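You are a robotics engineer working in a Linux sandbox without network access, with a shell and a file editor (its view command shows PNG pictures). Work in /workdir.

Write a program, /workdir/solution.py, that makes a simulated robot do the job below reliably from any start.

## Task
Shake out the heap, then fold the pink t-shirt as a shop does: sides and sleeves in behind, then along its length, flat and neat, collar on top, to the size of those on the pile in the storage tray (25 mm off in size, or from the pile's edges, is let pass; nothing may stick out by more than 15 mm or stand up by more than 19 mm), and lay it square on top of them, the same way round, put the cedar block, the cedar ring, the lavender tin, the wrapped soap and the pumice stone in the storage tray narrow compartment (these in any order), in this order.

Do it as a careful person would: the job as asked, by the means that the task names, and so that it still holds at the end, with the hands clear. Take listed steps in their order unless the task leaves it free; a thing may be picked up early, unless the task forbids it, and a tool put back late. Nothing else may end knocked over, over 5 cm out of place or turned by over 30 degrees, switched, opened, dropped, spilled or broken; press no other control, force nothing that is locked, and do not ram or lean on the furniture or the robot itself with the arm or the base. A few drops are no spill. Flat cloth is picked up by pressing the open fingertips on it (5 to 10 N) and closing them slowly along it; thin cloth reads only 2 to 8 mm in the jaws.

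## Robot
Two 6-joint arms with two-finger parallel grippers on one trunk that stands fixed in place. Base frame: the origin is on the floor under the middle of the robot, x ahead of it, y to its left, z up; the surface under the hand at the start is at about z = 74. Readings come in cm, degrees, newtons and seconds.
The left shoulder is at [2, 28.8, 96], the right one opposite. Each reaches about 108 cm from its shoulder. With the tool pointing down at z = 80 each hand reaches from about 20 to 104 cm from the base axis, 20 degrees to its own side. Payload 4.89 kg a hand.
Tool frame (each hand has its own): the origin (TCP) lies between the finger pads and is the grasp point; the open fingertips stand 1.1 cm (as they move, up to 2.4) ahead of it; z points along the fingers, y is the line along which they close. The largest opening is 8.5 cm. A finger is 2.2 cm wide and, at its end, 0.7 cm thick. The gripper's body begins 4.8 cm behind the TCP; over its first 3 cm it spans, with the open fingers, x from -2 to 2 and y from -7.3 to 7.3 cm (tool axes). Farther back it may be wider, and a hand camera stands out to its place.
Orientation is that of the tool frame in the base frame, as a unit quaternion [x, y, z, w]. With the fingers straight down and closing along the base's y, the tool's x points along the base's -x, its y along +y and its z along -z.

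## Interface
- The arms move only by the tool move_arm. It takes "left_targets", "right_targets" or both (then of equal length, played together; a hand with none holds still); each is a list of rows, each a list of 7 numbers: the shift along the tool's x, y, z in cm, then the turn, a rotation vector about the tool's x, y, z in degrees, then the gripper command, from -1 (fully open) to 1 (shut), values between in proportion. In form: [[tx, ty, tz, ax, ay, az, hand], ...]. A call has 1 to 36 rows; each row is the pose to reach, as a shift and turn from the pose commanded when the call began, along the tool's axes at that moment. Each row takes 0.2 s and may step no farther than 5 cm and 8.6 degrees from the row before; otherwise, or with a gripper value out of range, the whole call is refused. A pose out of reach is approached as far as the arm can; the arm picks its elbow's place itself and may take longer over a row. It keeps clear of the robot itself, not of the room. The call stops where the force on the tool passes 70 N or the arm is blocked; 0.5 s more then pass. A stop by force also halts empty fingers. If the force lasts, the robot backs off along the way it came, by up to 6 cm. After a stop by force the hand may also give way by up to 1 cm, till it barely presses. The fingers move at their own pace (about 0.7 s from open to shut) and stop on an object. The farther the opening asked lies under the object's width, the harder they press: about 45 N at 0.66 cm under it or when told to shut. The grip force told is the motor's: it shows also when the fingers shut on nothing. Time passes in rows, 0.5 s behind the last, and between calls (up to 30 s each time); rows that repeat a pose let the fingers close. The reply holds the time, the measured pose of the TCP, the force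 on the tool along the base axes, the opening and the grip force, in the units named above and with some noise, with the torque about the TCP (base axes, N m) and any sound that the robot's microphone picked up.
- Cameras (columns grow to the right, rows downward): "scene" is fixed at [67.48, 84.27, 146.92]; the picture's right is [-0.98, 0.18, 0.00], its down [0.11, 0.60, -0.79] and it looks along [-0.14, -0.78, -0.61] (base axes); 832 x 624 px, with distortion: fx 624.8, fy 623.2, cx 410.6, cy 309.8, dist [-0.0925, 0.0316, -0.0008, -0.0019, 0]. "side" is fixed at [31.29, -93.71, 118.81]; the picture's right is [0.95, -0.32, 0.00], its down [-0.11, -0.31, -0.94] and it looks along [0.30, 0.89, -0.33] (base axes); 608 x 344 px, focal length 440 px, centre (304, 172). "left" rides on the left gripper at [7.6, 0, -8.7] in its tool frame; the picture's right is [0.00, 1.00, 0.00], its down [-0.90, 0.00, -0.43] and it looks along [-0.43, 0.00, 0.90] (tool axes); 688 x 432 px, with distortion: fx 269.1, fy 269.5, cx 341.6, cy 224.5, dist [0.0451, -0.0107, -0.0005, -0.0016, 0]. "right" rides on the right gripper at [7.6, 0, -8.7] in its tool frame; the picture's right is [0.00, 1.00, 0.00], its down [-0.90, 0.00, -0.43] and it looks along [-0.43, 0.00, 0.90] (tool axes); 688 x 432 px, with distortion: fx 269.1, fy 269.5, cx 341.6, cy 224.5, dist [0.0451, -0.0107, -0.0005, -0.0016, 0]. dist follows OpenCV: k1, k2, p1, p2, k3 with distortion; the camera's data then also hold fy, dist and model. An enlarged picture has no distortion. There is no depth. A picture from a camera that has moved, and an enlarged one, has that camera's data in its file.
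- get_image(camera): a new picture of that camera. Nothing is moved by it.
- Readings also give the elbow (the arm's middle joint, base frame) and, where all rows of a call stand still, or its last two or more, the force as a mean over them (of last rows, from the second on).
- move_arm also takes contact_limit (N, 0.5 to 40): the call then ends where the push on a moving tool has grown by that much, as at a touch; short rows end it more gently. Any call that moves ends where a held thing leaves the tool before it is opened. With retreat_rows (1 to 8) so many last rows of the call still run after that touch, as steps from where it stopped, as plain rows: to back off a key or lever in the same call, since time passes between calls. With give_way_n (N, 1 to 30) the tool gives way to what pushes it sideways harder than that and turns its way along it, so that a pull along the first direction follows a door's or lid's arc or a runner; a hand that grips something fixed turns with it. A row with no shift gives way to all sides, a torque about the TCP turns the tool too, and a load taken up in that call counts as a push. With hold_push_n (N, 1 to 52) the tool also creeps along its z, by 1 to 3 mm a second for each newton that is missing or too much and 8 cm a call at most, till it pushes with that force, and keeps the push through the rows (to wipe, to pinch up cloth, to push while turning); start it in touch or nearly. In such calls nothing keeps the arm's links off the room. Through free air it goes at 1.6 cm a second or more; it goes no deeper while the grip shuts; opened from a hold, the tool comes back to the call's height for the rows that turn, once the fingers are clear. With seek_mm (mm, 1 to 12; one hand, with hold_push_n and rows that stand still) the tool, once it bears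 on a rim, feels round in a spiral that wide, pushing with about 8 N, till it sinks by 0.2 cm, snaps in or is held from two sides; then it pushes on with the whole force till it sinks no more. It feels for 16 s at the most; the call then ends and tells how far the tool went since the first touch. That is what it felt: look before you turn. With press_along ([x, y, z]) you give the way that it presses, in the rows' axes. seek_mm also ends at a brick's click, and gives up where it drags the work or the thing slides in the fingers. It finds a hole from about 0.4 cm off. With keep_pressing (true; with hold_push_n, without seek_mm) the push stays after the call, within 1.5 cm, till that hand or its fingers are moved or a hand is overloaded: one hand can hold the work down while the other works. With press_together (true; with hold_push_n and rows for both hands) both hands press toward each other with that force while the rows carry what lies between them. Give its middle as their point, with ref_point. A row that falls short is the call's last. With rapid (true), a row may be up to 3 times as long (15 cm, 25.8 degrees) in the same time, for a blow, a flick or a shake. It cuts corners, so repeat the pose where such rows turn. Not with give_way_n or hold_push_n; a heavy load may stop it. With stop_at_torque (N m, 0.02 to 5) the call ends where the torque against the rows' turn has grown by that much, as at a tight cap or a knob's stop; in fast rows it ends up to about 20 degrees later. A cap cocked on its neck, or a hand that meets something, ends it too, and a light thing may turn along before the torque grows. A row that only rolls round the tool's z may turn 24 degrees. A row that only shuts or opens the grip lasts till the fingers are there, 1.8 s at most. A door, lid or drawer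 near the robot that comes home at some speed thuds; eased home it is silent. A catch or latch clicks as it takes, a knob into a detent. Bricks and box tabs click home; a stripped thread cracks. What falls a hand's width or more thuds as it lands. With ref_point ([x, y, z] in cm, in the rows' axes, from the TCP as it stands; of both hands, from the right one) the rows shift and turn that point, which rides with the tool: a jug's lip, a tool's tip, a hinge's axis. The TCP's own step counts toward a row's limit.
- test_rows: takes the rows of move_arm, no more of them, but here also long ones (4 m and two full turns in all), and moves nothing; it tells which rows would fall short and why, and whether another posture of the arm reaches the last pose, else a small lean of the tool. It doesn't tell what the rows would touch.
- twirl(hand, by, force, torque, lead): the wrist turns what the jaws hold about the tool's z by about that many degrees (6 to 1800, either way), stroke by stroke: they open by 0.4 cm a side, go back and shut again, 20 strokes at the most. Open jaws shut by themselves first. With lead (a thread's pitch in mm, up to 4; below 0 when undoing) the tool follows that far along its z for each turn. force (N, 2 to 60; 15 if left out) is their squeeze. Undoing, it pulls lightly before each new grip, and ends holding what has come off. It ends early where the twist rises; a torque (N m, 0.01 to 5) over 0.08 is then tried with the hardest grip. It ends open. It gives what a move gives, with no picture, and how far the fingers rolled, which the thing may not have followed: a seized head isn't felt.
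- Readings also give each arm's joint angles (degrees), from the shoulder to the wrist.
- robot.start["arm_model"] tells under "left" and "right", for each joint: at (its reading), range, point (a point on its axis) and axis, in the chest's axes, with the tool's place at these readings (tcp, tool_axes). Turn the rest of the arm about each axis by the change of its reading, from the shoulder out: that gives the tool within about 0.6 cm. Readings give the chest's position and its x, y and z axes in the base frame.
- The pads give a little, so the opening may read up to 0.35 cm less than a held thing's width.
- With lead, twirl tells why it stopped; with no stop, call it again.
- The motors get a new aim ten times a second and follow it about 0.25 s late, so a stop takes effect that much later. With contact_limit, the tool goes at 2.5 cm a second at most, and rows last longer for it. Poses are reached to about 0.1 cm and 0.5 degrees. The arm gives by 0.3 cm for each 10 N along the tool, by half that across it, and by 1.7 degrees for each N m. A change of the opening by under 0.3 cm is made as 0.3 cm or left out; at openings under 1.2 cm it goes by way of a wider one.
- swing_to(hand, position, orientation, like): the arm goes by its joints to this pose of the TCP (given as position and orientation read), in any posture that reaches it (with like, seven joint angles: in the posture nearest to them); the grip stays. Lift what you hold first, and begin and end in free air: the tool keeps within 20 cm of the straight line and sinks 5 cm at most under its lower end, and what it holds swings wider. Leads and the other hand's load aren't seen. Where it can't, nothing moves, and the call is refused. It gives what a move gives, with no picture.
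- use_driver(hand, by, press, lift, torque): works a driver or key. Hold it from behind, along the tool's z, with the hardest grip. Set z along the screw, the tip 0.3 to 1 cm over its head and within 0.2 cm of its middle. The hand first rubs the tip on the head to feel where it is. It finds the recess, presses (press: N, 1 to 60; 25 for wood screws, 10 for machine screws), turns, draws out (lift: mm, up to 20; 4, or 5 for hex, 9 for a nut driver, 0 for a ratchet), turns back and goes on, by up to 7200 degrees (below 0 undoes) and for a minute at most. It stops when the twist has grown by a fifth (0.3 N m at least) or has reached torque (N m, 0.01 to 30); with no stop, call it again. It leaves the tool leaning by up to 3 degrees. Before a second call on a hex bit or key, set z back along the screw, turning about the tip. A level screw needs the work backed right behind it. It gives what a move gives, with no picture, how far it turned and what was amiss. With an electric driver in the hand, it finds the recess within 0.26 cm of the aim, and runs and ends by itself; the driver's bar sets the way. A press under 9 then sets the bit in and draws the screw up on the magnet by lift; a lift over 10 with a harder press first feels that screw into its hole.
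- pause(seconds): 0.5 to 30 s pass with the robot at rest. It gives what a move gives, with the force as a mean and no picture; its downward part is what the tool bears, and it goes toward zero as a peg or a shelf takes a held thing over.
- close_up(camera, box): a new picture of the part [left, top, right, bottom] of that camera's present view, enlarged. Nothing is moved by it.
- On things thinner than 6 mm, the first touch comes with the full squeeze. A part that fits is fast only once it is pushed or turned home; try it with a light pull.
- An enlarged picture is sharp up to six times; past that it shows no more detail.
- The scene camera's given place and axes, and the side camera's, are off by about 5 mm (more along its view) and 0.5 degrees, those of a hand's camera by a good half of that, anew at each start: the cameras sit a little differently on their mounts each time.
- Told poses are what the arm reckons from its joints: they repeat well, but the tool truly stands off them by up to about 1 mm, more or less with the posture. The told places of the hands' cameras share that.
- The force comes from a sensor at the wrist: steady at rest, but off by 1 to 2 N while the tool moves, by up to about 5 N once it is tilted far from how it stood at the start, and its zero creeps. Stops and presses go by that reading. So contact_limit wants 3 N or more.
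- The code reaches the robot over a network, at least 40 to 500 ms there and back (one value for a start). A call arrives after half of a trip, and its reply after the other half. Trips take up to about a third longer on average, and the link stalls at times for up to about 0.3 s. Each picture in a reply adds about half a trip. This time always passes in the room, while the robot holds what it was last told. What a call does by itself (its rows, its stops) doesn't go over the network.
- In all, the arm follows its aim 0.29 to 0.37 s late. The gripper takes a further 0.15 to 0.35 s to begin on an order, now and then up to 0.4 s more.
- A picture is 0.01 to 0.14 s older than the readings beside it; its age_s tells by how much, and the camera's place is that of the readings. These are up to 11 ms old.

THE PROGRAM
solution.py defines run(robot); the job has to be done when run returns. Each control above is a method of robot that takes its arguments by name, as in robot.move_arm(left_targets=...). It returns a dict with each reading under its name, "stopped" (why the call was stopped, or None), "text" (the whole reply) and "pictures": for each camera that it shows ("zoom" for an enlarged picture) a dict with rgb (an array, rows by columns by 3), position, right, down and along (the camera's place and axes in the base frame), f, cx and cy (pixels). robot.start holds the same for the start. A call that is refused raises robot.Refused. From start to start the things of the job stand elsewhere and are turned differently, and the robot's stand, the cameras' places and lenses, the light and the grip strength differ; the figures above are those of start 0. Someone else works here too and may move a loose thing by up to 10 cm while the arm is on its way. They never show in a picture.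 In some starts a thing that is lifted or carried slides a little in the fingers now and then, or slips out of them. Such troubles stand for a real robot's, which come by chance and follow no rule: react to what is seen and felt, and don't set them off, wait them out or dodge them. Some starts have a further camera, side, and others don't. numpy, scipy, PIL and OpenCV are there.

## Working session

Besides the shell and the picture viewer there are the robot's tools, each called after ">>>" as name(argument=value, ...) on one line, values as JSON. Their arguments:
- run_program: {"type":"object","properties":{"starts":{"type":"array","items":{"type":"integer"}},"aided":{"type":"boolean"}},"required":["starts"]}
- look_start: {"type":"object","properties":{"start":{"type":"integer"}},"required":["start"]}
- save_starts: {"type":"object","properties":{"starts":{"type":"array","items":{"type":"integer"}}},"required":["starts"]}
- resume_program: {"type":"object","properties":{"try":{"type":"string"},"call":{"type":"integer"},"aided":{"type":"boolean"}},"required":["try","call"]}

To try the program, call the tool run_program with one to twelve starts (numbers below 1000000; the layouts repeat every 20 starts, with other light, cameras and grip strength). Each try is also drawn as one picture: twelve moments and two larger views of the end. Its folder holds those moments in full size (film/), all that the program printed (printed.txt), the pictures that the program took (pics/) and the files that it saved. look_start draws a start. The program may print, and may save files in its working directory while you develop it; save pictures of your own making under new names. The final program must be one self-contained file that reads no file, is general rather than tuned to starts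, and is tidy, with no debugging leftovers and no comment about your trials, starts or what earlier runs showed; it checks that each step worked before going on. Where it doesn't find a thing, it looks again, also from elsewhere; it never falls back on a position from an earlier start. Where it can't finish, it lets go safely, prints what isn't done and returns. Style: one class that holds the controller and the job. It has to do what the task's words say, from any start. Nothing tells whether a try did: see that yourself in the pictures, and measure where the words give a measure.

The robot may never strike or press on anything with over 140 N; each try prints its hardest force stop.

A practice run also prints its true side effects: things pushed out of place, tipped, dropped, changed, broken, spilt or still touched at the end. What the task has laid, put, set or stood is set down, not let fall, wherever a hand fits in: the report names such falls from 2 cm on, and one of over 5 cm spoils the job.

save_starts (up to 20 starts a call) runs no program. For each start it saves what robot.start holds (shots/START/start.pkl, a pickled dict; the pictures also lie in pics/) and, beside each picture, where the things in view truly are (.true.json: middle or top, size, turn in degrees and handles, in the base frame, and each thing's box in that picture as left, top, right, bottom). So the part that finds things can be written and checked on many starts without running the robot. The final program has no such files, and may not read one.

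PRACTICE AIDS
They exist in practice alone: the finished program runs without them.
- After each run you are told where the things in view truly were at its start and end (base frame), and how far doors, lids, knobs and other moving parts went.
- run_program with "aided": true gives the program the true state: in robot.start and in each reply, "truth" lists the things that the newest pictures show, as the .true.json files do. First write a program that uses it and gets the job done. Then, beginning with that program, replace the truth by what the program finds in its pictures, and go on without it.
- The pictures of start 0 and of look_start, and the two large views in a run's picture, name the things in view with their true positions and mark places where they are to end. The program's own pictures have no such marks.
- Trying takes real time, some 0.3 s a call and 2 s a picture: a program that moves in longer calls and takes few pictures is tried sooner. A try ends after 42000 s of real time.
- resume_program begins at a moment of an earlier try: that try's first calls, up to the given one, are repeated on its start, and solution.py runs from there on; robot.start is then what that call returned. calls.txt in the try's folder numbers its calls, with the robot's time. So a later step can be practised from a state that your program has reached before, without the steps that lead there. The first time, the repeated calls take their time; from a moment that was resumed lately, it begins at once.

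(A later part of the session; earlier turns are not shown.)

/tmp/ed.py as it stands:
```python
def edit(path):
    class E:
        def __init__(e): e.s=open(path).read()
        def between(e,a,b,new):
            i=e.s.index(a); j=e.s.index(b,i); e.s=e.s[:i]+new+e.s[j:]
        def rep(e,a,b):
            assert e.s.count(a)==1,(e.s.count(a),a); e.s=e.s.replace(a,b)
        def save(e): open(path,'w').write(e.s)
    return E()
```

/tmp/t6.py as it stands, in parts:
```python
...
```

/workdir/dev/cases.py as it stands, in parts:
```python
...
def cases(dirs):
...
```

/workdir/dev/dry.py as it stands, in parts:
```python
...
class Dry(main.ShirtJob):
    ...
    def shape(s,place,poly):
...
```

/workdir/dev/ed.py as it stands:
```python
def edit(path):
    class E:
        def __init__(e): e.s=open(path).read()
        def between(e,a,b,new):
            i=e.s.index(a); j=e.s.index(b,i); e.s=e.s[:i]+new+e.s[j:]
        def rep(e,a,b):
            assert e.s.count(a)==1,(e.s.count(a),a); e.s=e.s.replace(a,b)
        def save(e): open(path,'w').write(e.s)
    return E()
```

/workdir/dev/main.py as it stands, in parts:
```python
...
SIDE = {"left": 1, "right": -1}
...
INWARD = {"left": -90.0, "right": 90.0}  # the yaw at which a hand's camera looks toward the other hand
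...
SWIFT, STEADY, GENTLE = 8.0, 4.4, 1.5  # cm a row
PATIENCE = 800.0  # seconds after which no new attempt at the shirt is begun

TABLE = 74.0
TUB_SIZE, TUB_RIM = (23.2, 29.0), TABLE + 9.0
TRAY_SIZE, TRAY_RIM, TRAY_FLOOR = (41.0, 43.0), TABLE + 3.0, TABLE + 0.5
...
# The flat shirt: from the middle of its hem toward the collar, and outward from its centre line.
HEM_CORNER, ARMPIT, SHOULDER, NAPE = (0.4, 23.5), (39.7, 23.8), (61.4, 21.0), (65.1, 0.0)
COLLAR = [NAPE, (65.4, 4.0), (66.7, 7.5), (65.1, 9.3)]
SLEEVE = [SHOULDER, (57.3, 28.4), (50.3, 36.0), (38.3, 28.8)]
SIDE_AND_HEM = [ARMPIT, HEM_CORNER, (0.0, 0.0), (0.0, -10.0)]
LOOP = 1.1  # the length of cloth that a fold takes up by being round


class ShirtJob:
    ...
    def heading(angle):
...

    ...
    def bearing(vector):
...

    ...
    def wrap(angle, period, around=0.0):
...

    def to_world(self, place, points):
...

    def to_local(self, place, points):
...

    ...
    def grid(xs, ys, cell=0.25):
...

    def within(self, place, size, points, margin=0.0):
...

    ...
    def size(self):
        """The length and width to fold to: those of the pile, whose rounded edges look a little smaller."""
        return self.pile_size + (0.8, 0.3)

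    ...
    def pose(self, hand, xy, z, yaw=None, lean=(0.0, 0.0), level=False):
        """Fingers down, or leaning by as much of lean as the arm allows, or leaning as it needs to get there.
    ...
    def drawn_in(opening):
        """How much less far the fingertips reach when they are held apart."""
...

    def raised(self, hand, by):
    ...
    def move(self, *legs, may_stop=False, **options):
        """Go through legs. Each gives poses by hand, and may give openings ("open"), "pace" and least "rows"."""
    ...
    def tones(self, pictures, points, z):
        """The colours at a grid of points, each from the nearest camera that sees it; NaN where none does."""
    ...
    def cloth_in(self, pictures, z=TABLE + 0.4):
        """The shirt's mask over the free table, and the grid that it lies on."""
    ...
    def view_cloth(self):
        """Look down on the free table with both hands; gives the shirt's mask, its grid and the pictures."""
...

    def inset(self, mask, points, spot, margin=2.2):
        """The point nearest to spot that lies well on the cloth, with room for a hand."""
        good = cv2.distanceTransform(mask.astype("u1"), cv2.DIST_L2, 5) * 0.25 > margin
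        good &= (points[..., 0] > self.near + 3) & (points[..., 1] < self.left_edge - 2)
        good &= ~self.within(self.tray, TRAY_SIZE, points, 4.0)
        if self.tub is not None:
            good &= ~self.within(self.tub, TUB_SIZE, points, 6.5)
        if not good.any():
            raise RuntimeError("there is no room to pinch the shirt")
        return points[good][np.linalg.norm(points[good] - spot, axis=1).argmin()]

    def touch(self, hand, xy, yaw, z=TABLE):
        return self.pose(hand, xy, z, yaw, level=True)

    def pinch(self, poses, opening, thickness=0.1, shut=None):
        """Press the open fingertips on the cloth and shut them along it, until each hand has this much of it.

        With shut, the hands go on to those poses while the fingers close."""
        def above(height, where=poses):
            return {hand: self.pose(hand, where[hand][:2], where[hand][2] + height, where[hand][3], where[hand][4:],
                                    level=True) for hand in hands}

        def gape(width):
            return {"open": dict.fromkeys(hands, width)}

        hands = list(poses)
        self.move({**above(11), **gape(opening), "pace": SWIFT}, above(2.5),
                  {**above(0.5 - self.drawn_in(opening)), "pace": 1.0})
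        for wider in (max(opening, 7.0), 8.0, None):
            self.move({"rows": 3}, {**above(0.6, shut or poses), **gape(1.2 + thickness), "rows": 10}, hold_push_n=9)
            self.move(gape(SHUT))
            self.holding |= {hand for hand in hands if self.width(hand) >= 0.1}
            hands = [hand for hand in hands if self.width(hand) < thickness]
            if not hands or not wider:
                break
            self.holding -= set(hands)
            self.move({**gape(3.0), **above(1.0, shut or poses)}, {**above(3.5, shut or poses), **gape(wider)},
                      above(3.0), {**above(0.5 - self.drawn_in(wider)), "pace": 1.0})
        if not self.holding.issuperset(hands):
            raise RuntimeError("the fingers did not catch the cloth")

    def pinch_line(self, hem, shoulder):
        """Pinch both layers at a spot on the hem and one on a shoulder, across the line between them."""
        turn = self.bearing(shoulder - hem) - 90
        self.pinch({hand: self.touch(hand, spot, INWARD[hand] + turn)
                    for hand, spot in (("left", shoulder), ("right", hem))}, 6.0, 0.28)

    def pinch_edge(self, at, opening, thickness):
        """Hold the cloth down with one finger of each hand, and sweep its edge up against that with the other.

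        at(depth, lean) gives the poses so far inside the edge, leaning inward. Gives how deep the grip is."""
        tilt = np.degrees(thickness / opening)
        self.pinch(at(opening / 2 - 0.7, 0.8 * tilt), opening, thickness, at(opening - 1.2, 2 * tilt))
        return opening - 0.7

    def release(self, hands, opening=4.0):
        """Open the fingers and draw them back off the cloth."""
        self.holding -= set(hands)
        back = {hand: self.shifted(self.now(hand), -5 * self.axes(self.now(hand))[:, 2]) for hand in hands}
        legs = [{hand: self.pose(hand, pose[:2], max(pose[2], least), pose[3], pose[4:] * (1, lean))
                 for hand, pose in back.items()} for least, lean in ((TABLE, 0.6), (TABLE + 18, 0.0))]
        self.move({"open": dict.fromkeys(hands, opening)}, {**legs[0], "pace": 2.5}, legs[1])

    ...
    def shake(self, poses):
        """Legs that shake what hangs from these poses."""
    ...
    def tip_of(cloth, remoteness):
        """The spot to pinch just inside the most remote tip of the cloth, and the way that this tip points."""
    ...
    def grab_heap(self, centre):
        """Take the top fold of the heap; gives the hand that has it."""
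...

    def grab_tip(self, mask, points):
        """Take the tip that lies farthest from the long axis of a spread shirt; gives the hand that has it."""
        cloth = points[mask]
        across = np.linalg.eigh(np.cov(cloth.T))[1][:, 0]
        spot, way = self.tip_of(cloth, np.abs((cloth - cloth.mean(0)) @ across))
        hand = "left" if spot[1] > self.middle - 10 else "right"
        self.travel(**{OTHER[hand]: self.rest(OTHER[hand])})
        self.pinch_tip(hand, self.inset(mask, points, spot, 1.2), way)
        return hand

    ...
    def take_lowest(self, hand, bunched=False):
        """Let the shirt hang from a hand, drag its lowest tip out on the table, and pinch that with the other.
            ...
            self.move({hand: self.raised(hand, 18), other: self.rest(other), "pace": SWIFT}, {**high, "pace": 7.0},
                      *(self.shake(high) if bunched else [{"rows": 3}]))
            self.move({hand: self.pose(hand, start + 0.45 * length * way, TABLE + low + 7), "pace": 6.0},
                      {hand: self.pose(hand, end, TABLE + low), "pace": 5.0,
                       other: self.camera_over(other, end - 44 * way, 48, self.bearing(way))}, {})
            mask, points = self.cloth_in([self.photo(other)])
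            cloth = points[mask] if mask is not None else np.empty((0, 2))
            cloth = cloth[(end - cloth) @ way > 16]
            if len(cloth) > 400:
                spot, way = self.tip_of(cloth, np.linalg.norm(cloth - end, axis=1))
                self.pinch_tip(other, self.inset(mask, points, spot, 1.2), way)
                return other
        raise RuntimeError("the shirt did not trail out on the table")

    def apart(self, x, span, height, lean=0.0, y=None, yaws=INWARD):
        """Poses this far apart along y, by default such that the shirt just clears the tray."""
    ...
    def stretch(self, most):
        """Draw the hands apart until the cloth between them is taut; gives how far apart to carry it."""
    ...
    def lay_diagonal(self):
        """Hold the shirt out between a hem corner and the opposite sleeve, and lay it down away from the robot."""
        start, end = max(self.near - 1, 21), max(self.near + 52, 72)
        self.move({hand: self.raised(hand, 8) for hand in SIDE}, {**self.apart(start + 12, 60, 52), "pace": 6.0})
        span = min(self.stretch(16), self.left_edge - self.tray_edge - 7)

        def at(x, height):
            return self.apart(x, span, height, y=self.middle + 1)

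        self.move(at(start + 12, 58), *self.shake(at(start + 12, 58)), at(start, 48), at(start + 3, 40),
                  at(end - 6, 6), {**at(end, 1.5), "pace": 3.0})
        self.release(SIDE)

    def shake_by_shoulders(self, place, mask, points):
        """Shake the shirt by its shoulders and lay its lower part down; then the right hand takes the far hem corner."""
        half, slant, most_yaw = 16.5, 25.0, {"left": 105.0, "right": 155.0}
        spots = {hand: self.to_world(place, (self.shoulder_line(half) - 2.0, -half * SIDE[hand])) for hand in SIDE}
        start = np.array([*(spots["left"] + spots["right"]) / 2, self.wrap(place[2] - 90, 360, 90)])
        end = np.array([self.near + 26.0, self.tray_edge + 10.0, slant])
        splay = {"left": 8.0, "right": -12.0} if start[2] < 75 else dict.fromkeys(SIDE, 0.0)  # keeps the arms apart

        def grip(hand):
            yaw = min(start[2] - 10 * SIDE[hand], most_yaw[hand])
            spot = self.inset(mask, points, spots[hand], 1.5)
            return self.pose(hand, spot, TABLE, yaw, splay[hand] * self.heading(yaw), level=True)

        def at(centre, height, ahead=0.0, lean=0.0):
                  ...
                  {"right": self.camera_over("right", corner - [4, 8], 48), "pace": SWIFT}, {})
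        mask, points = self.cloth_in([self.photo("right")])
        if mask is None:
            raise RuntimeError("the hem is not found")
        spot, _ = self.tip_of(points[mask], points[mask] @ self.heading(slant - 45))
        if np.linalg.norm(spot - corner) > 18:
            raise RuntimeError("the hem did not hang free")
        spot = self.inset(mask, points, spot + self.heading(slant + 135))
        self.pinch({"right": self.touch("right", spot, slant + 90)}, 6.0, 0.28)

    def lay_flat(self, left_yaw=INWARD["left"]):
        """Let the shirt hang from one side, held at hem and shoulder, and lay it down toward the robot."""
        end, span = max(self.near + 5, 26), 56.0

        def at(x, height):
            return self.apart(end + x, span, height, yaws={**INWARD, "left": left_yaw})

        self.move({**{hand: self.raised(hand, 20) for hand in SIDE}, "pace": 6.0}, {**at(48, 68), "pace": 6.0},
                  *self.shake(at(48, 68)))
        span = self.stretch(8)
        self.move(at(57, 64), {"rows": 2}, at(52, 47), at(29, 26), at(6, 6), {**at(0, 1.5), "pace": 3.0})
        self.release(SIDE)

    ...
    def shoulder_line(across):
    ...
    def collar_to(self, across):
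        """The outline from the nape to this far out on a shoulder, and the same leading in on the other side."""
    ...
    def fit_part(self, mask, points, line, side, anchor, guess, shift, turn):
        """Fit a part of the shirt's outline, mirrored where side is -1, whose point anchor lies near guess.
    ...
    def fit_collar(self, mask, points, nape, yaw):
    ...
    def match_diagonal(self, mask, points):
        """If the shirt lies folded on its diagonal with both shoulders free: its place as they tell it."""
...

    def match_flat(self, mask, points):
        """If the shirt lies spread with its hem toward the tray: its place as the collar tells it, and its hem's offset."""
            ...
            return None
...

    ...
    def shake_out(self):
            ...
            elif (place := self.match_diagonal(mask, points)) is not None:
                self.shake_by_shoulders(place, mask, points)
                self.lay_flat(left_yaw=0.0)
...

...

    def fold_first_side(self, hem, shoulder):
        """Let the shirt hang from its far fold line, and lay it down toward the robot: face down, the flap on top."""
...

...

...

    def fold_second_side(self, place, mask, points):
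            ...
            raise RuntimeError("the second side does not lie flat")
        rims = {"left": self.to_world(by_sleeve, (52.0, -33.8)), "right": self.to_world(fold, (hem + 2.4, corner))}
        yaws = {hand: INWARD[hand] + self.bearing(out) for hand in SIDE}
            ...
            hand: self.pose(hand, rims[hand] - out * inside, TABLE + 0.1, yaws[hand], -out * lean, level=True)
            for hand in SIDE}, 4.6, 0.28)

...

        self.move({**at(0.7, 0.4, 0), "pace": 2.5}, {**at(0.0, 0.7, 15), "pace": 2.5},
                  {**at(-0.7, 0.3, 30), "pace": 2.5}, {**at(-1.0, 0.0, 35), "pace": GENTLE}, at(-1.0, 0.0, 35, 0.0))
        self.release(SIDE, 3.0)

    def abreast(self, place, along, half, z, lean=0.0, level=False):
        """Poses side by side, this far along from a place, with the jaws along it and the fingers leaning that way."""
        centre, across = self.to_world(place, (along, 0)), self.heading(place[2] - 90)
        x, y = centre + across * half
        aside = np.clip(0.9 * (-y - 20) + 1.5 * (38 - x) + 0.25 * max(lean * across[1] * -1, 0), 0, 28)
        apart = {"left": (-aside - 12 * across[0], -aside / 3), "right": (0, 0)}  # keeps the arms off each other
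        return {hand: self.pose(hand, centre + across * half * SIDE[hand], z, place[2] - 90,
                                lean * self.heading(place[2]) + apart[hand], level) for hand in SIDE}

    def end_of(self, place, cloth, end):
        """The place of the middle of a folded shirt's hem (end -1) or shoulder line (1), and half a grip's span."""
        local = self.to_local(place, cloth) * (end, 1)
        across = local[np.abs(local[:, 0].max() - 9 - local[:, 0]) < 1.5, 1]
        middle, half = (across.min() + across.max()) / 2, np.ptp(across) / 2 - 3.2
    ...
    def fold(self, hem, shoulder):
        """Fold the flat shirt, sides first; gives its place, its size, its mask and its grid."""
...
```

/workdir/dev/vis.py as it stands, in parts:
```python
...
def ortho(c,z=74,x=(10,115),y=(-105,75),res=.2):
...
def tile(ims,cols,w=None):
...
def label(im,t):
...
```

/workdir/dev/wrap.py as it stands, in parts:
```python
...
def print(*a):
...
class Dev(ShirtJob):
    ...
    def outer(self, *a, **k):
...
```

View /workdir/dev/o.png

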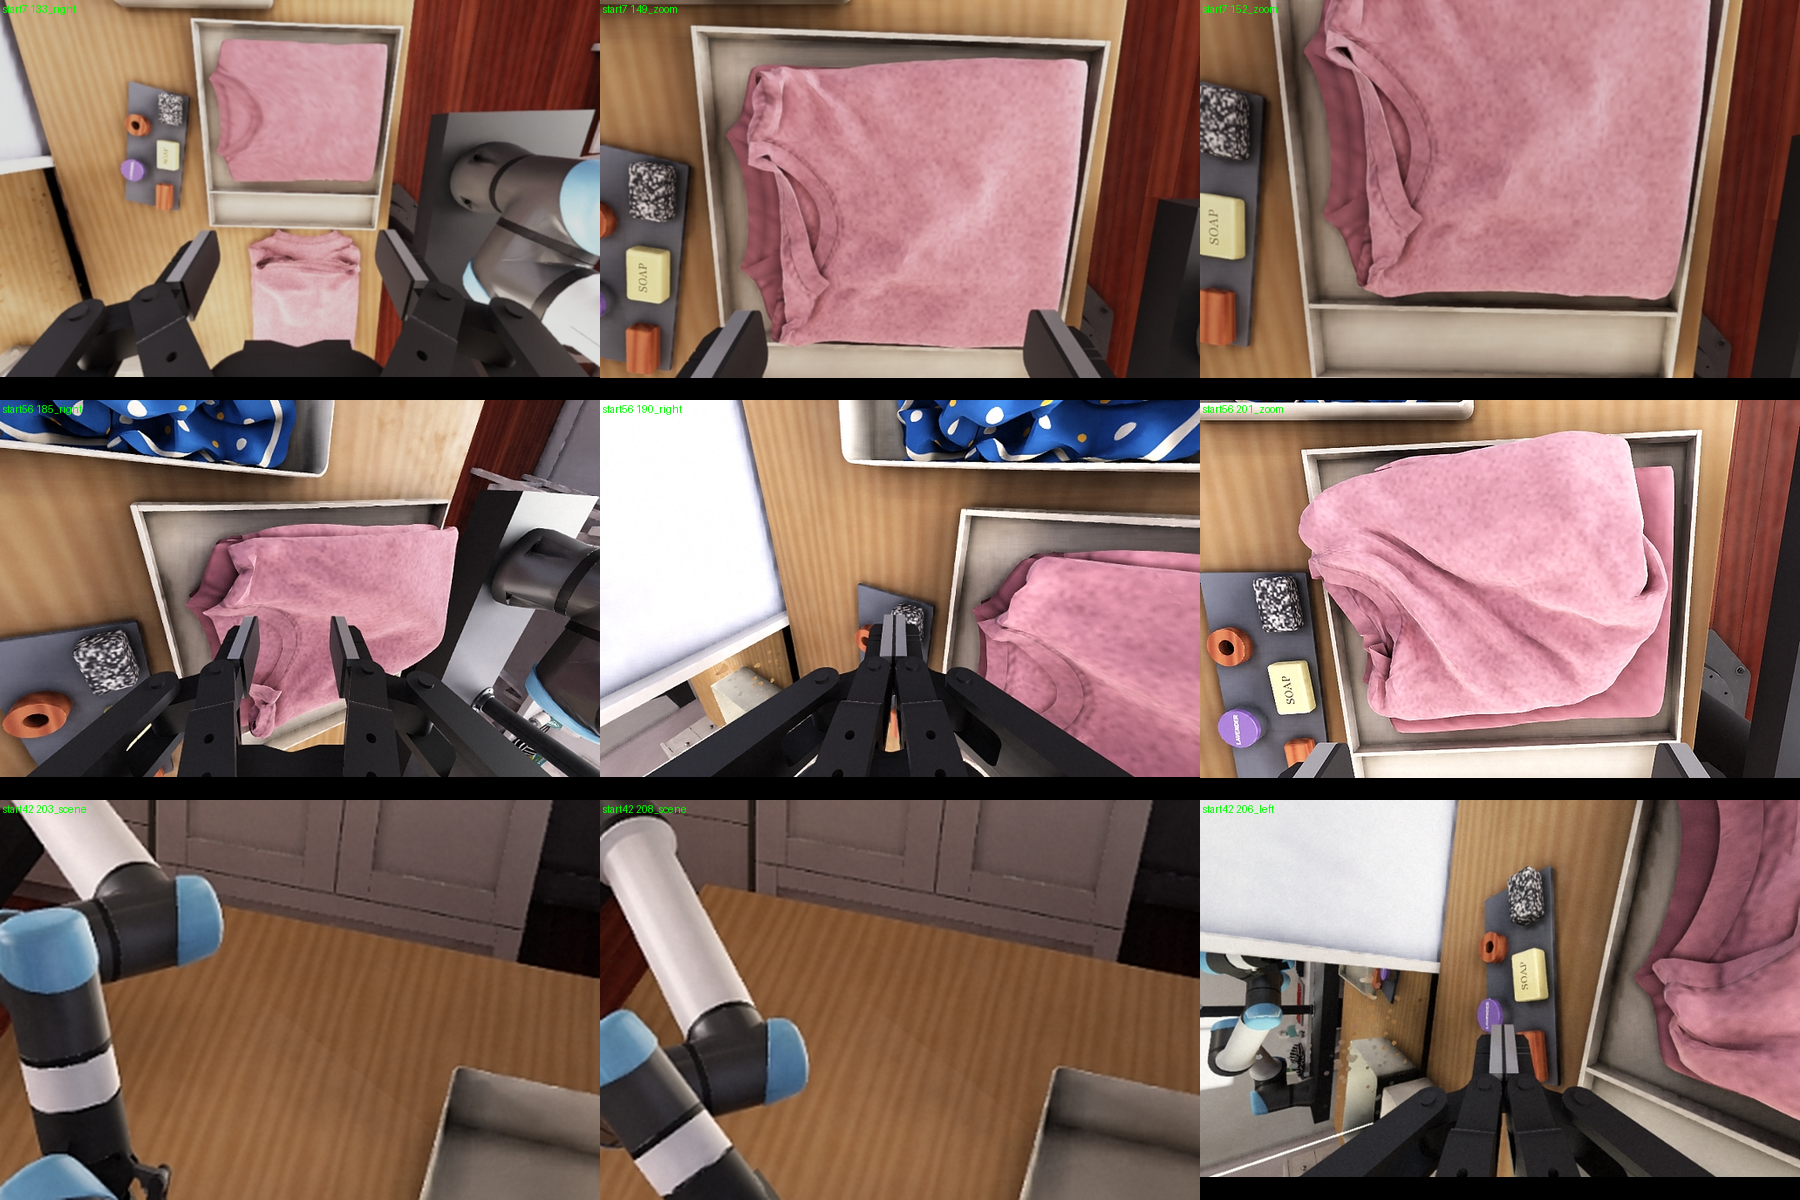

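```bash
cd /workdir; cp dev/main.py dev/main_v5.py; cat > /tmp/e1.py <<'EOF'
import sys; sys.path.insert(0,'/workdir/dev')
from ed import edit
e=edit('/workdir/dev/main.py')
e.rep("PATIENCE = 800.0","PATIENCE = 620.0")
e.rep("return self.pile_size + (0.8, 0.3)","return self.pile_size + (1.0, 0.3)")
e.between("    def pinch_edge(","    def release(",'''    def pinch_edge(self, at, opening, thickness, outside=0.7):
        """Hold the cloth down with one finger of each hand, and sweep its edge up against that with the other.

        at(depth, lean) gives the poses so far inside the edge, leaning inward. Gives how deep the grip is."""
        tilt, depth = np.degrees(thickness / opening), opening - outside
        self.pinch(at(depth - opening / 2, 0.8 * tilt), opening, max(TWO_LAYERS, 0.62 * thickness),
                   at(depth - 0.5, 2 * tilt))
        return depth

''')
e.rep("""                      above(3.0), {**above(0.5 - self.drawn_in(wider)), "pace": 1.0})""",
"""                      {**above(3.0), "rows": 4}, {**above(0.5 - self.drawn_in(wider)), "pace": 1.0})""")
e.rep("for wider in (max(opening, 7.0), 8.0, None):","for wider in (max(opening, 7.0), max(opening, 8.0), None):")
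e.rep('''("right", hem))}, 6.0, 0.28)''','''("right", hem))}, 6.0, TWO_LAYERS)''')
e.rep('''slant + 90)}, 6.0, 0.28)''','''slant + 90)}, 6.0, TWO_LAYERS)''')
e.rep('''for hand in SIDE}, 4.6, 0.28)''','''for hand in SIDE}, 4.6, TWO_LAYERS)''')
e.rep("LOOP = 1.1  # the length of cloth that a fold takes up by being round\n","LOOP = 1.1  # the length of cloth that a fold takes up by being round\nTWO_LAYERS = 0.28  # the least opening of jaws that hold a pinch of both front and back\n")
e.between("    def grab_tip(","        hand = \"left\" if spot[1]",'''    def grab_tip(self, mask, points):
        """Take the tip that lies farthest from the middle of a spread shirt; gives the hand that has it."""
        cloth = points[mask]
        spot, way = self.tip_of(cloth, np.linalg.norm(cloth - cloth.mean(0), axis=1))
''')
e.rep('''            if len(cloth) > 400:
                spot, way = self.tip_of(cloth, np.linalg.norm(cloth - end, axis=1))
''','''            if np.sum(self.has_room(cloth)) > 400:
                spot, way = self.tip_of(cloth, np.linalg.norm(cloth - end, axis=1))
''')
e.between("    def inset(","    def touch(",'''    def has_room(self, points):
        """Which points lie where a hand can press on the table."""
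        room = (points[..., 0] > self.near + 3) & (points[..., 1] < self.left_edge - 2)
        room &= ~self.within(self.tray, TRAY_SIZE, points, 4.0)
        return room if self.tub is None else room & ~self.within(self.tub, TUB_SIZE, points, 6.5)

    def inset(self, mask, points, spot, margin=2.2):
        """The point nearest to spot that lies well on the cloth, with room for a hand."""
        good = self.has_room(points) & (cv2.distanceTransform(mask.astype("u1"), cv2.DIST_L2, 5) * 0.25 > margin)
        if not good.any():
            raise RuntimeError("there is no room to pinch the shirt")
        return points[good][np.linalg.norm(points[good] - spot, axis=1).argmin()]

''')
e.between("    def shake_by_shoulders(","        end = np.array([self.near + 26.0",'''    def shoulder_spots(self, place, mask, points):
        """Where to pinch the shoulders; where the far sleeve is folded back, at that fold, to take it only once."""
        spots = {hand: (self.shoulder_line(16.5) - 2.0, -16.5 * SIDE[hand]) for hand in SIDE}
        upper = self.to_local(place, points[mask])
        upper = upper[upper[:, 0] > 45]
        if upper[:, 1].min() > -29:
            spots["left"] = self.tip_of(upper, -upper[:, 1])[0]
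        return {hand: self.inset(mask, points, self.to_world(place, spots[hand]), 1.5) for hand in SIDE}

    def shake_by_shoulders(self, spots):
        """Shake the shirt by its shoulders and lay its hem down; then the right hand takes the far hem corner."""
        across = spots["left"] - spots["right"]
        half, slant, most_yaw = np.linalg.norm(across) / 2, 25.0, {"left": 105.0, "right": 155.0}
        start = np.array([*(spots["right"] + across / 2), self.wrap(self.bearing(across), 360, 90)])
''')
e.rep('''            spot = self.inset(mask, points, spots[hand], 1.5)
            return self.pose(hand, spot, TABLE, yaw,''','''            return self.pose(hand, spots[hand], TABLE, yaw,''')
e.rep("self.shake_by_shoulders(place, mask, points)","self.shake_by_shoulders(self.shoulder_spots(place, mask, points))")
e.between("        end, span = max(self.near + 5, 26), 56.0","        self.release(SIDE)",'''        end, span = max(self.near + 5, 26), 50.0

        def at(x, height, slack=0.0):
            return self.apart(end + x, span - slack, height, yaws={**INWARD, "left": left_yaw})

        self.move({**{hand: self.raised(hand, 20) for hand in SIDE}, "pace": 6.0}, {**at(48, 68), "pace": 6.0},
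                  {"rows": 2})
        span = self.stretch(15)
        self.move(at(48, 68, 4), *self.shake(at(48, 68, 4)), at(57, 64), {"rows": 2}, at(52, 47), at(29, 26),
                  at(6, 6), {**at(0, 1.5), "pace": 3.0})
''')
e.save()
EOF
python3 /tmp/e1.py; python3 dev/t5.py $(ls -d runs/015_*) ; python3 dev/t6.py
```

```text
15s41#75   1908 miss 1.01 side 1 collar 0.35 nape err [1.2 0.3] moved [4.1 0.1] yaw 139 116 apex [ 60.4 -33.2]
15s42#75   1982 miss 0.34 side 1 collar 0.22 nape err [-0.3  0.1] moved [1.2 1.4] yaw 138 134 apex [ 51.3 -36.1]
15s42#102  2865 miss 1.33 side 1 collar 0.36 nape err [-11.2 -20.7] moved [-4.   7.5] yaw 158 182 apex [ 46.1 -23.5]
15s42#116  3151 miss 1.31 side 1 collar 0.38 nape err [-19.9 -35.9] moved [-4.  -7.1] yaw 156 178 apex [ 54.1 -38.6]
15s42#128  2761 miss 1.30 side -1 collar 0.40 nape err [-15.4 -28.7] moved [-3.3  8.1] yaw -159 -178 apex [ 56.7 -30.6]
15s42#138  1936 miss 1.29 side -1 collar 0.40 nape err [-15.5 -34.2] moved [-2.8  2.1] yaw -161 -178 apex [ 56.4 -36.4]
15s49#75   1908 miss 0.41 side 1 collar 0.12 nape err [ 0.5 -0.1] moved [1.5 1.6] yaw 130 126 apex [ 55.9 -31.7]
15s49#102  2809 miss 1.25 side 1 collar 0.38 nape err [-11.4 -32.4] moved [-3.4 -4.3] yaw 155 177 apex [ 48.3 -36.2]
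15s49#116  3034 miss 1.34 side 1 collar 0.38 nape err [-19.2 -32.4] moved [-3.5 -3.4] yaw 156 179 apex [ 53.4 -34.3]
15s55#75   1940 miss 0.23 side 1 collar 0.08 nape err [-0.2 -0.2] moved [0.7 0.7] yaw 127 126 apex [ 57.2 -26.6]
15s55#102  2557 miss 1.22 side 1 collar 0.65 nape err [-13.7 -15.8] moved [0.1 4.5] yaw 165 183 apex [ 45.3 -15.9]
15s56#75   2004 miss 0.37 side 1 collar 0.12 nape err [0.3 0.4] moved [1.3 1.9] yaw 144 140 apex [ 52.4 -34.9]
15s56#102  2908 miss 1.35 side -1 collar 0.33 nape err [-13.  -39.2] moved [-3.  -2.2] yaw -159 -178 apex [ 57.9 -39.9]
15s56#114  2795 miss 1.33 side -1 collar 0.37 nape err [-16.4 -35.7] moved [-3.5  1.2] yaw -157 -178 apex [ 54.9 -37.1]
15s56#124  1925 miss 1.29 side -1 collar 0.37 nape err [-16.4 -36.7] moved [-2.7 -0.4] yaw -160 -178 apex [ 54.6 -38.3]
15s59#75   1683 miss 0.28 side 1 collar 0.14 nape err [0.  0.5] moved [2.3 1.6] yaw 127 123 apex [ 57.4 -24.1]
15s59#102  2042 miss 1.23 side -1 collar 0.50 nape err [ -3.3 -46.9] moved [ 5.7 -9.2] yaw -155 -139 apex [ 45.1 -36.2]
09s0#54    2333 miss 2.16 collar 0.58 nape err [-34.4   9.3] [-18.8  10.6] yaw 102 80 neck -1.000 0.005
09s0#65    2328 miss 2.16 collar 0.66 nape err [-34.7   9.1] [-21.4  10.6] yaw 103 82 neck -1.000 0.006
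09s0#76    2330 miss 2.16 collar 0.57 nape err [-34.7   9.2] [-18.9  10.3] yaw 103 81 neck -1.000 0.018
14s21#131  2907 miss 0.50 collar 0.11 nape err [1.3 0.1] [0.5 0. ] yaw 89 91 neck 0.008 0.009
14s21#145  3010 miss 0.71 collar 0.36 nape err [ 0.8 -0.7] [-2.  -0.2] yaw 90 88 neck 0.071 0.060
14s35#158  2693 miss 1.13 collar 0.08 nape err [1.  0.5] [0.5 0.5] yaw 88 90 neck -1.000 0.011
14s36#116  2387 miss 1.28 collar 0.12 nape err [0.6 0.2] [0.1 0.2] yaw 87 87 neck -1.000 0.009
15s42#102  2865 miss 0.47 collar 0.24 nape err [ 1.1 -0.1] [-0.6  0.3] yaw 98 99 neck 0.007 0.006
15s42#116  3151 miss 0.61 collar 0.24 nape err [1.  0.3] [-0.1  0.5] yaw 91 89 neck 0.090 0.089
15s42#128  2761 miss 0.90 collar 0.16 nape err [-0.2  0.3] [-0.5  0.4] yaw 90 90 neck 0.009 0.005
15s49#102  2809 miss 0.70 collar 0.19 nape err [ 1.3 -0.3] [ 0.2 -0.1] yaw 97 97 neck 0.011 0.010
15s49#116  3034 miss 0.72 collar 0.24 nape err [2. 0.] [ 0.6 -0.2] yaw 87 92 neck 0.069 0.066
15s55#102  2557 miss 1.58 collar 0.24 nape err [ 1.1 -0.3] [ 0.7 -0.2] yaw 98 98 neck -1.000 0.047
15s56#102  2908 miss 1.00 collar 0.25 nape err [ 2.2 -0.1] [0.8 0.4] yaw 95 93 neck -1.000 0.095
15s56#114  2795 miss 0.80 collar 0.12 nape err [-1.2 -2.3] [-0.4  0.4] yaw 90 90 neck 0.008 0.008
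```

View /workdir/dev/o.png

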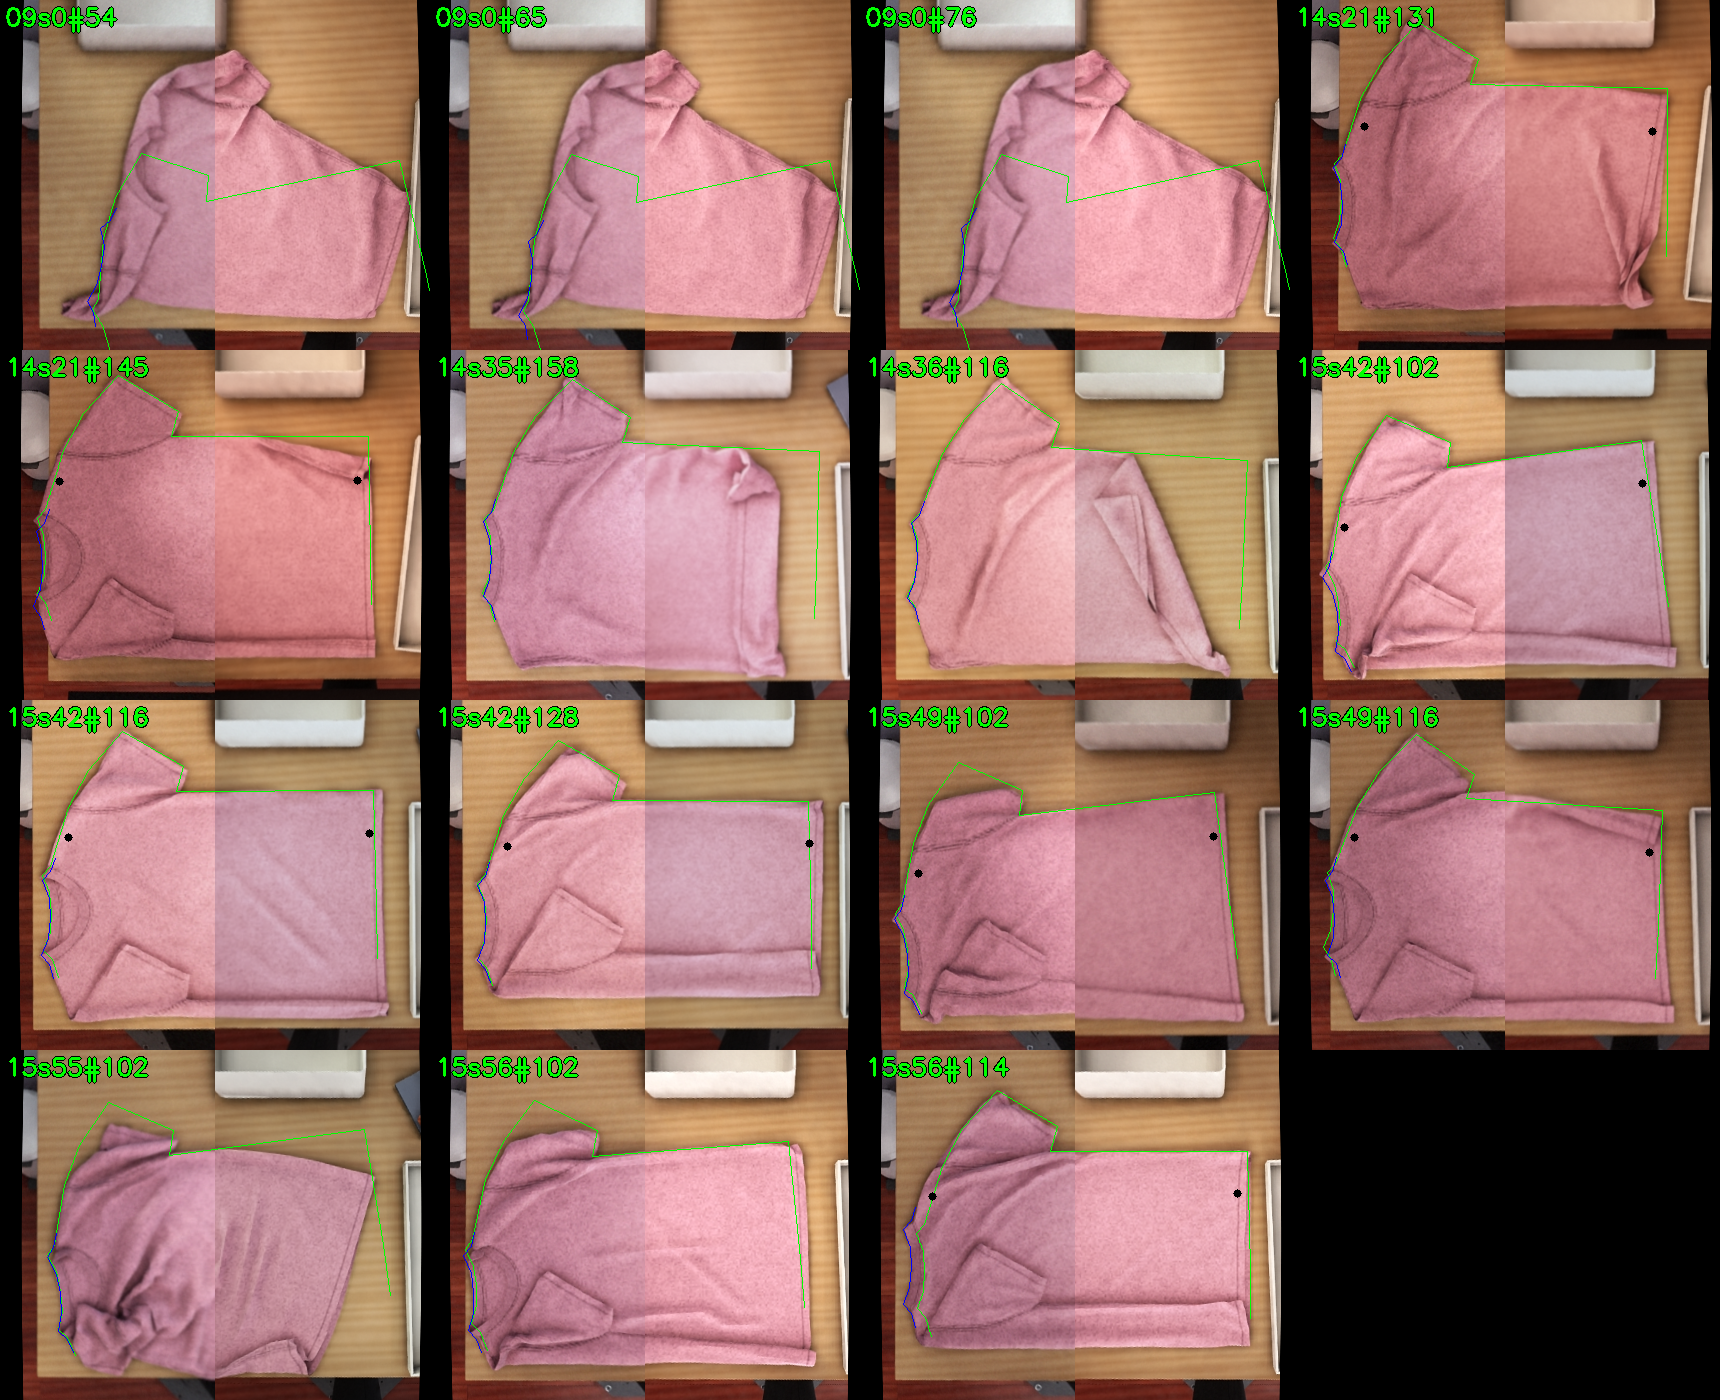

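```bash
cd /workdir; cat > /tmp/e2.py <<'EOF'
import sys; sys.path.insert(0,'/workdir/dev')
from ed import edit
e=edit('/workdir/dev/main.py')
e.between("HEM_CORNER, ARMPIT, SHOULDER, NAPE =","SIDE_AND_HEM",'''HEM_CORNER, ARMPIT, SHOULDER, NAPE = (0.4, 23.5), (41.0, 23.8), (62.7, 21.0), (66.4, 0.0)
COLLAR = [NAPE, (66.7, 4.0), (68.0, 7.5), (66.4, 9.3)]
SLEEVE = [SHOULDER, (58.6, 28.4), (51.6, 36.0), (39.6, 28.8)]
''')
e.rep("(52.0, -33.8)","(53.3, -33.8)")
e.rep("upper[:, 0] > 45]","upper[:, 0] > 46]")
e.between("    def match_flat(","    def fold_first_side(",'''    def match_spread(self, mask, points):
        """Places of a shirt whose hem is toward the tray, as its whole far side and as its collar tell it, or None."""
        cloth, line = points[mask], self.collar_to(13.0)[1] + COLLAR + SLEEVE + SIDE_AND_HEM
        nape, area = cloth[cloth[:, 1] > cloth[:, 1].max() - 3].mean(0), mask.sum() / 16
        whole, miss = self.fit_part(mask, points, line, -1, NAPE, (*nape, 90.0), 9, 16)
        flat = miss < 1.0 and area > 2400
        collar, miss = self.fit_collar(mask, points, *((self.to_world(whole, NAPE), whole[2]) if flat else (nape, 92)))
        if flat:
            return whole, collar if miss < 0.3 else whole
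        return None, collar if miss < 0.33 and area > 1900 else None

    def far_line(self, mask, points, whole, collar, across):
        """The spots on the hem and on the shoulder at this distance from the centre line, on the far side."""
        def along(place):
            local = self.to_local(place, points[mask])
            return local[np.abs(local[:, 1] + 13.0) < 0.5, 0]

        slope = self.shoulder_line(13.0) - self.shoulder_line(across)
        shoulder = self.to_world(collar, (along(collar).max(initial=NAPE[0] - 8) - slope - 2.6, -across))
        if whole is None:
            hem = self.tip_of(points[mask], points[mask] @ self.heading(collar[2] - 135))[0]
        else:
            hem = self.to_world(whole, (along(whole).min(initial=8) + 2.6, -across))
        return self.inset(mask, points, hem), self.inset(mask, points, shoulder)

    def neckband(self, picture, place, z, along, across):
        """How plainly both edges of the deep front neckband show, and where, near the nape of a shirt at place."""
        rings = self.grid((-1.2, 3.5), (-1.0, 5.4), 0.1)
        arcs = (rings[..., :1] + (7.7, 6.5)) * np.moveaxis(self.heading(180 + 10 * rings[..., 1]), 0, -1)
        scores = []
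        for shift in self.grid(along, across, 0.4).reshape(-1, 2):
            light = self.tones([picture], self.to_world(place, arcs + shift + (NAPE[0] + 1.4, 0)), z)[..., 2]
            sectors = cv2.resize(np.nan_to_num(light), (4, len(light)), interpolation=cv2.INTER_AREA)
            dips = (sectors[:-14] + sectors[14:]) / 2 - sectors[7:-7]
            scores.append((np.sort([*dips[3:8].max(0), *dips[25:31].max(0)])[1], *shift))
        return max(scores)

    def face_up(self, picture, *places):
        return max(self.neckband(picture, place, TABLE + 0.4, (-1.6, 1.7), (-1.6, 1.7))[0] for place in places) > 0.036

    def shake_out(self):
        """Bring the shirt to lie flat and face up, its hem toward the tray; gives the ends of its far fold line."""
        turns = 0
        while self.readings["clock"] < PATIENCE:
            mask, points, pictures = self.view_cloth()
            whole, collar = self.match_spread(mask, points)
            if whole is not None and self.face_up(pictures["left"], whole, collar):
                return self.far_line(mask, points, whole, collar, (self.size[1] + LOOP) / 2)
            side = None if collar is None else self.far_line(mask, points, whole, collar, 20.5)
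            if side and turns < 4 and 52 < np.linalg.norm(side[0] - side[1]) < 66:
                turns += 1
                self.pinch_line(*side)
                self.lay_flat()
            elif (place := self.match_diagonal(mask, points)) is not None:
                self.shake_by_shoulders(self.shoulder_spots(place, mask, points))
                self.lay_flat(left_yaw=0.0)
            else:
                turns = 0
                if mask.sum() / 16 < 800:
                    self.unravel(self.take_lowest(self.grab_heap(points[mask].mean(0)), bunched=True))
                else:
                    self.unravel(self.grab_tip(mask, points))
        raise RuntimeError("the shirt does not come to lie flat")

    def unravel(self, hand):
        """From a hold on any tip, get to two tips that lie opposite, and lay the shirt out between them."""
        self.take_lowest(self.take_lowest(hand))
        self.lay_diagonal()

    # ---------------------------------------------------------------- folding

''')
e.rep('''{**at(-1.0, 0.0, 35), "pace": GENTLE}, at(-1.0, 0.0, 35, 0.0))
        self.release(SIDE, 3.0)
''','''{**at(-1.0, 0.0, 35), "pace": GENTLE}, at(-1.0, 0.0, 35, 0.0))
        self.release(SIDE, 3.0)
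        cuff = self.to_world(by_sleeve, np.multiply(SLEEVE[2:], (1, -1)))
        self.smooth_cuff(*(cuff - np.outer(2 * (cuff - fold[:2]) @ out - LOOP, out)))

    def smooth_cuff(self, tip, corner):
        """Stroke down the folded-in sleeve with open fingers, to roll out the cuff that the grip has curled back."""
        yaw, opening = self.bearing(corner - tip) - 90, 7.0

        def at(beyond, height):
            spot, z = 0.55 * tip + 0.45 * corner + beyond * self.heading(yaw), TABLE + height - self.drawn_in(opening)
            return {"left": self.pose("left", spot, z, self.wrap(yaw, 180, -90), 25 * self.heading(yaw), level=True)}

        self.move({**at(-10, 9), "open": {"left": opening}, "pace": SWIFT}, {**at(-9, 1.9), "pace": 2.5},
                  {**at(-4, 1.8), "pace": GENTLE}, {**at(1.5, 1.6), "pace": GENTLE}, at(2, 12))
''')
e.save()
EOF
python3 /tmp/e2.py; cat > dev/t6.py <<'EOF'
from cases import *
import time
from main import *
ims=[]
for name,J,pics,T in cases(sys.argv[1:] or sorted(glob.glob('runs/009_*')+glob.glob('runs/014_*')+glob.glob('runs/015_*'))):
    mask,points=J.cloth_in(pics.values())
    if mask is None or mask.sum()/16<1400 or T is None: continue
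    ms=[]; f=J.fit_part
    def fp(*a):
        o=f(*a); ms.append(round(float(o[1]),2)); return o
    J.fit_part=fp; t=time.time()
    whole,collar=J.match_spread(mask,points); d=J.match_diagonal(mask,points); del J.fit_part
    s=''; spots=[]
    if collar is not None:
        spots=J.far_line(mask,points,whole,collar,20.5); s+='%s span %.1f nape err %s'%('FLAT' if whole is not None else 'rough',np.linalg.norm(spots[0]-spots[1]),(J.to_world(collar,NAPE)-T[4][:2]).round(1))
        s+=' neck '+str([np.round(J.neckband(pics['left'],p,74.4,(-1.6,1.7),(-1.6,1.7)),3).tolist() for p in (whole,collar) if p is not None])
    if d is not None: s+=' DIAG'; spots=list(spots)+list(J.shoulder_spots(d,mask,points).values())
    print(name.ljust(10),mask.sum()//16,ms,s,'%.1fs'%(time.time()-t))
    if not s: continue
    x=(J.near-4,J.near+66);y=(J.middle-42,J.middle+44);res=.3
    A,B=pics['left'],pics['right']; ia,ib=ortho(A,74.4,x,y,res),ortho(B,74.4,x,y,res); c=ia.shape[1]//2; im=ib.copy(); im[:,:c]=ia[:,:c]
    for s in spots: cv2.circle(im,(int((y[1]-s[1])/res),int((x[1]-s[0])/res)),4,(0,0,0),-1)
    ims.append(label(im,name))
save('dev/o.png',tile(ims[-30:],6))
EOF
python3 dev/t6.py
```

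```text
09s0#44    1484 [1.94, 1.09, 1.35, 0.59]  0.1s
09s0#54    2333 [1.84, 0.58, 1.46, 1.25]  0.1s
09s0#65    2328 [2.2, 0.55, 1.46, 1.27]  0.1s
09s0#76    2330 [1.96, 0.57, 1.43, 1.26]  0.1s
09s2#44    2025 [2.31, 0.37, 1.2, 0.49, 0.1]  DIAG 0.1s
09s2#54    3122 [1.24, 0.39, 1.51, 1.27]  0.1s
09s2#64    3186 [2.08, 0.41, 1.57, 1.36]  0.1s
09s2#74    3265 [1.93, 0.4, 1.69, 1.32]  0.1s
09s2#84    3045 [1.87, 0.39, 1.59, 1.3]  0.1s
09s2#94    3336 [1.96, 0.27, 1.47, 1.04] rough span 40.5 nape err [ 6.2 67.2] neck [[0.013, -1.2, 0.8]] 0.2s
09s2#104   2982 [1.61, 0.38, 1.64, 1.35]  0.1s
09s2#115   3168 [1.65, 0.42, 1.66, 1.38]  0.1s
09s7#44    1825 [2.28, 0.4, 1.04, 0.76]  0.1s
09s7#54    2964 [1.47, 0.45, 1.5, 1.43]  0.1s
09s7#65    2963 [1.45, 0.34, 1.5, 1.42]  0.1s
09s7#76    2962 [1.45, 0.32, 1.48, 1.44] rough span 50.2 nape err [-11.8  65.6] neck [[0.009, -0.4, -1.6]] 0.2s
14s21#65   1780 [2.33, 0.55, 0.44, 1.2, 0.12]  DIAG 0.1s
14s21#78   1646 [1.89, 0.11, 1.42, 1.39]  0.1s
14s21#86   1645 [1.89, 0.12, 1.41, 1.39]  0.1s
14s21#118  1863 [2.49, 0.52, 0.48, 1.44, 0.12]  DIAG 0.1s
14s21#131  2907 [0.77, 0.11, 1.56, 1.42] FLAT span 55.5 nape err [0.5 0. ] neck [[0.007, -0.8, -0.0], [0.009, -0.8, -0.8]] 0.2s
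14s21#145  3010 [0.56, 0.29, 1.4, 1.42] FLAT span 56.5 nape err [ 0.6 -0.1] neck [[0.077, -0.0, 1.2], [0.074, 0.8, 0.4]] 0.2s
14s22#97   1738 [2.45, 0.43, 1.4, 0.37, 0.17]  DIAG 0.1s
14s22#120  1843 [2.32, 0.5, 1.63, 0.97]  0.1s
14s29#65   1933 [2.17, 0.45, 1.43, 1.22]  0.1s
14s29#97   1845 [2.13, 0.56, 1.33, 1.31]  0.1s
14s29#129  1813 [2.4, 0.3, 1.07, 0.54, 0.21]  DIAG 0.1s
14s35#65   1901 [2.23, 0.69, 1.11, 1.26]  0.1s
14s35#73   1901 [1.8, 0.69, 1.1, 1.24]  0.1s
14s35#105  1914 [2.21, 0.63, 1.02, 1.26]  0.1s
14s35#113  1913 [2.21, 0.62, 1.02, 1.26]  0.1s
14s35#145  2010 [2.3, 0.32, 0.37, 1.43, 0.12] rough span 65.5 nape err [22.2 15.8] neck [[0.043, 1.2, 1.2]] DIAG 0.2s
14s35#158  2693 [1.15, 0.08, 1.35, 1.61] rough span 45.9 nape err [0.5 0.5] neck [[0.011, 0.4, -0.8]] 0.2s
14s36#65   1742 [2.26, 0.46, 0.35, 1.46, 0.16]  DIAG 0.1s
14s36#103  2037 [2.37, 0.42, 0.31, 1.41, 0.15]  DIAG 0.1s
14s36#116  2387 [1.29, 0.12, 1.11, 1.5] rough span 34.0 nape err [0.4 0.2] neck [[0.01, 1.6, 0.8]] 0.2s
15s41#75   1908 [2.47, 0.33, 1.01, 1.34] rough span 58.6 nape err [22.6  9.4] neck [[0.02, 0.8, 0.4]] 0.2s
15s42#75   1982 [2.37, 0.41, 0.34, 1.43, 0.22]  DIAG 0.1s
15s42#102  2865 [0.38, 0.24, 1.33, 1.38] FLAT span 58.6 nape err [-0.5  0.3] neck [[0.008, 1.2, -1.6], [0.01, 1.2, 1.6]] 0.2s
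15s42#116  3151 [0.33, 0.24, 1.31, 1.54] FLAT span 58.3 nape err [-0.2  0.5] neck [[0.089, 0.8, -0.0], [0.087, 0.8, -1.2]] 0.3s
15s42#128  2761 [0.55, 0.16, 1.35, 1.3] FLAT span 58.3 nape err [-0.6  0.4] neck [[0.01, 0.8, -1.6], [0.006, 1.6, 0.4]] 0.3s
15s42#138  1936 [1.31, 0.15, 1.34, 1.29] rough span 57.8 nape err [-0.7  0.6] neck [[0.002, -0.4, -0.4]] 0.2s
15s49#75   1908 [2.38, 0.39, 0.41, 1.45, 0.12]  DIAG 0.2s
15s49#102  2809 [0.68, 0.19, 1.25, 1.35] FLAT span 57.6 nape err [ 0.2 -0.1] neck [[0.01, 1.2, 1.6], [0.01, 1.2, 0.8]] 0.3s
15s49#116  3034 [0.62, 0.21, 1.34, 1.5] FLAT span 57.5 nape err [-0.1 -0.1] neck [[0.065, -0.0, 0.4], [0.063, 0.4, -1.6]] 0.3s
15s55#75   1940 [2.34, 0.32, 0.23, 1.47, 0.08] rough span 64.3 nape err [12.7  6.2] neck [[0.031, -1.6, 0.8]] DIAG 0.2s
15s55#102  2557 [1.66, 0.24, 1.22, 1.33] rough span 56.5 nape err [ 0.7 -0.2] neck [[0.047, 0.4, -1.6]] 0.2s
15s56#75   2004 [2.28, 0.35, 0.37, 1.43, 0.12]  DIAG 0.1s
15s56#102  2908 [0.75, 0.25, 1.37, 1.35] FLAT span 58.8 nape err [0.8 0.4] neck [[0.089, -0.0, 1.6], [0.094, -0.4, -1.2]] 0.2s
15s56#114  2795 [0.48, 0.12, 1.35, 1.33] FLAT span 58.0 nape err [-0.4  0.4] neck [[0.016, -1.6, 1.2], [0.008, -1.2, -0.8]] 0.2s
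15s56#124  1925 [1.36, 0.17, 1.33, 1.29] rough span 54.8 nape err [-0.4  0.5] neck [[0.017, 1.2, -0.8]] 0.2s
15s59#75   1683 [2.39, 0.62, 0.28, 1.26, 0.14]  DIAG 0.1s
15s59#102  2042 [1.42, 0.42, 1.6, 1.23]  0.1s
```

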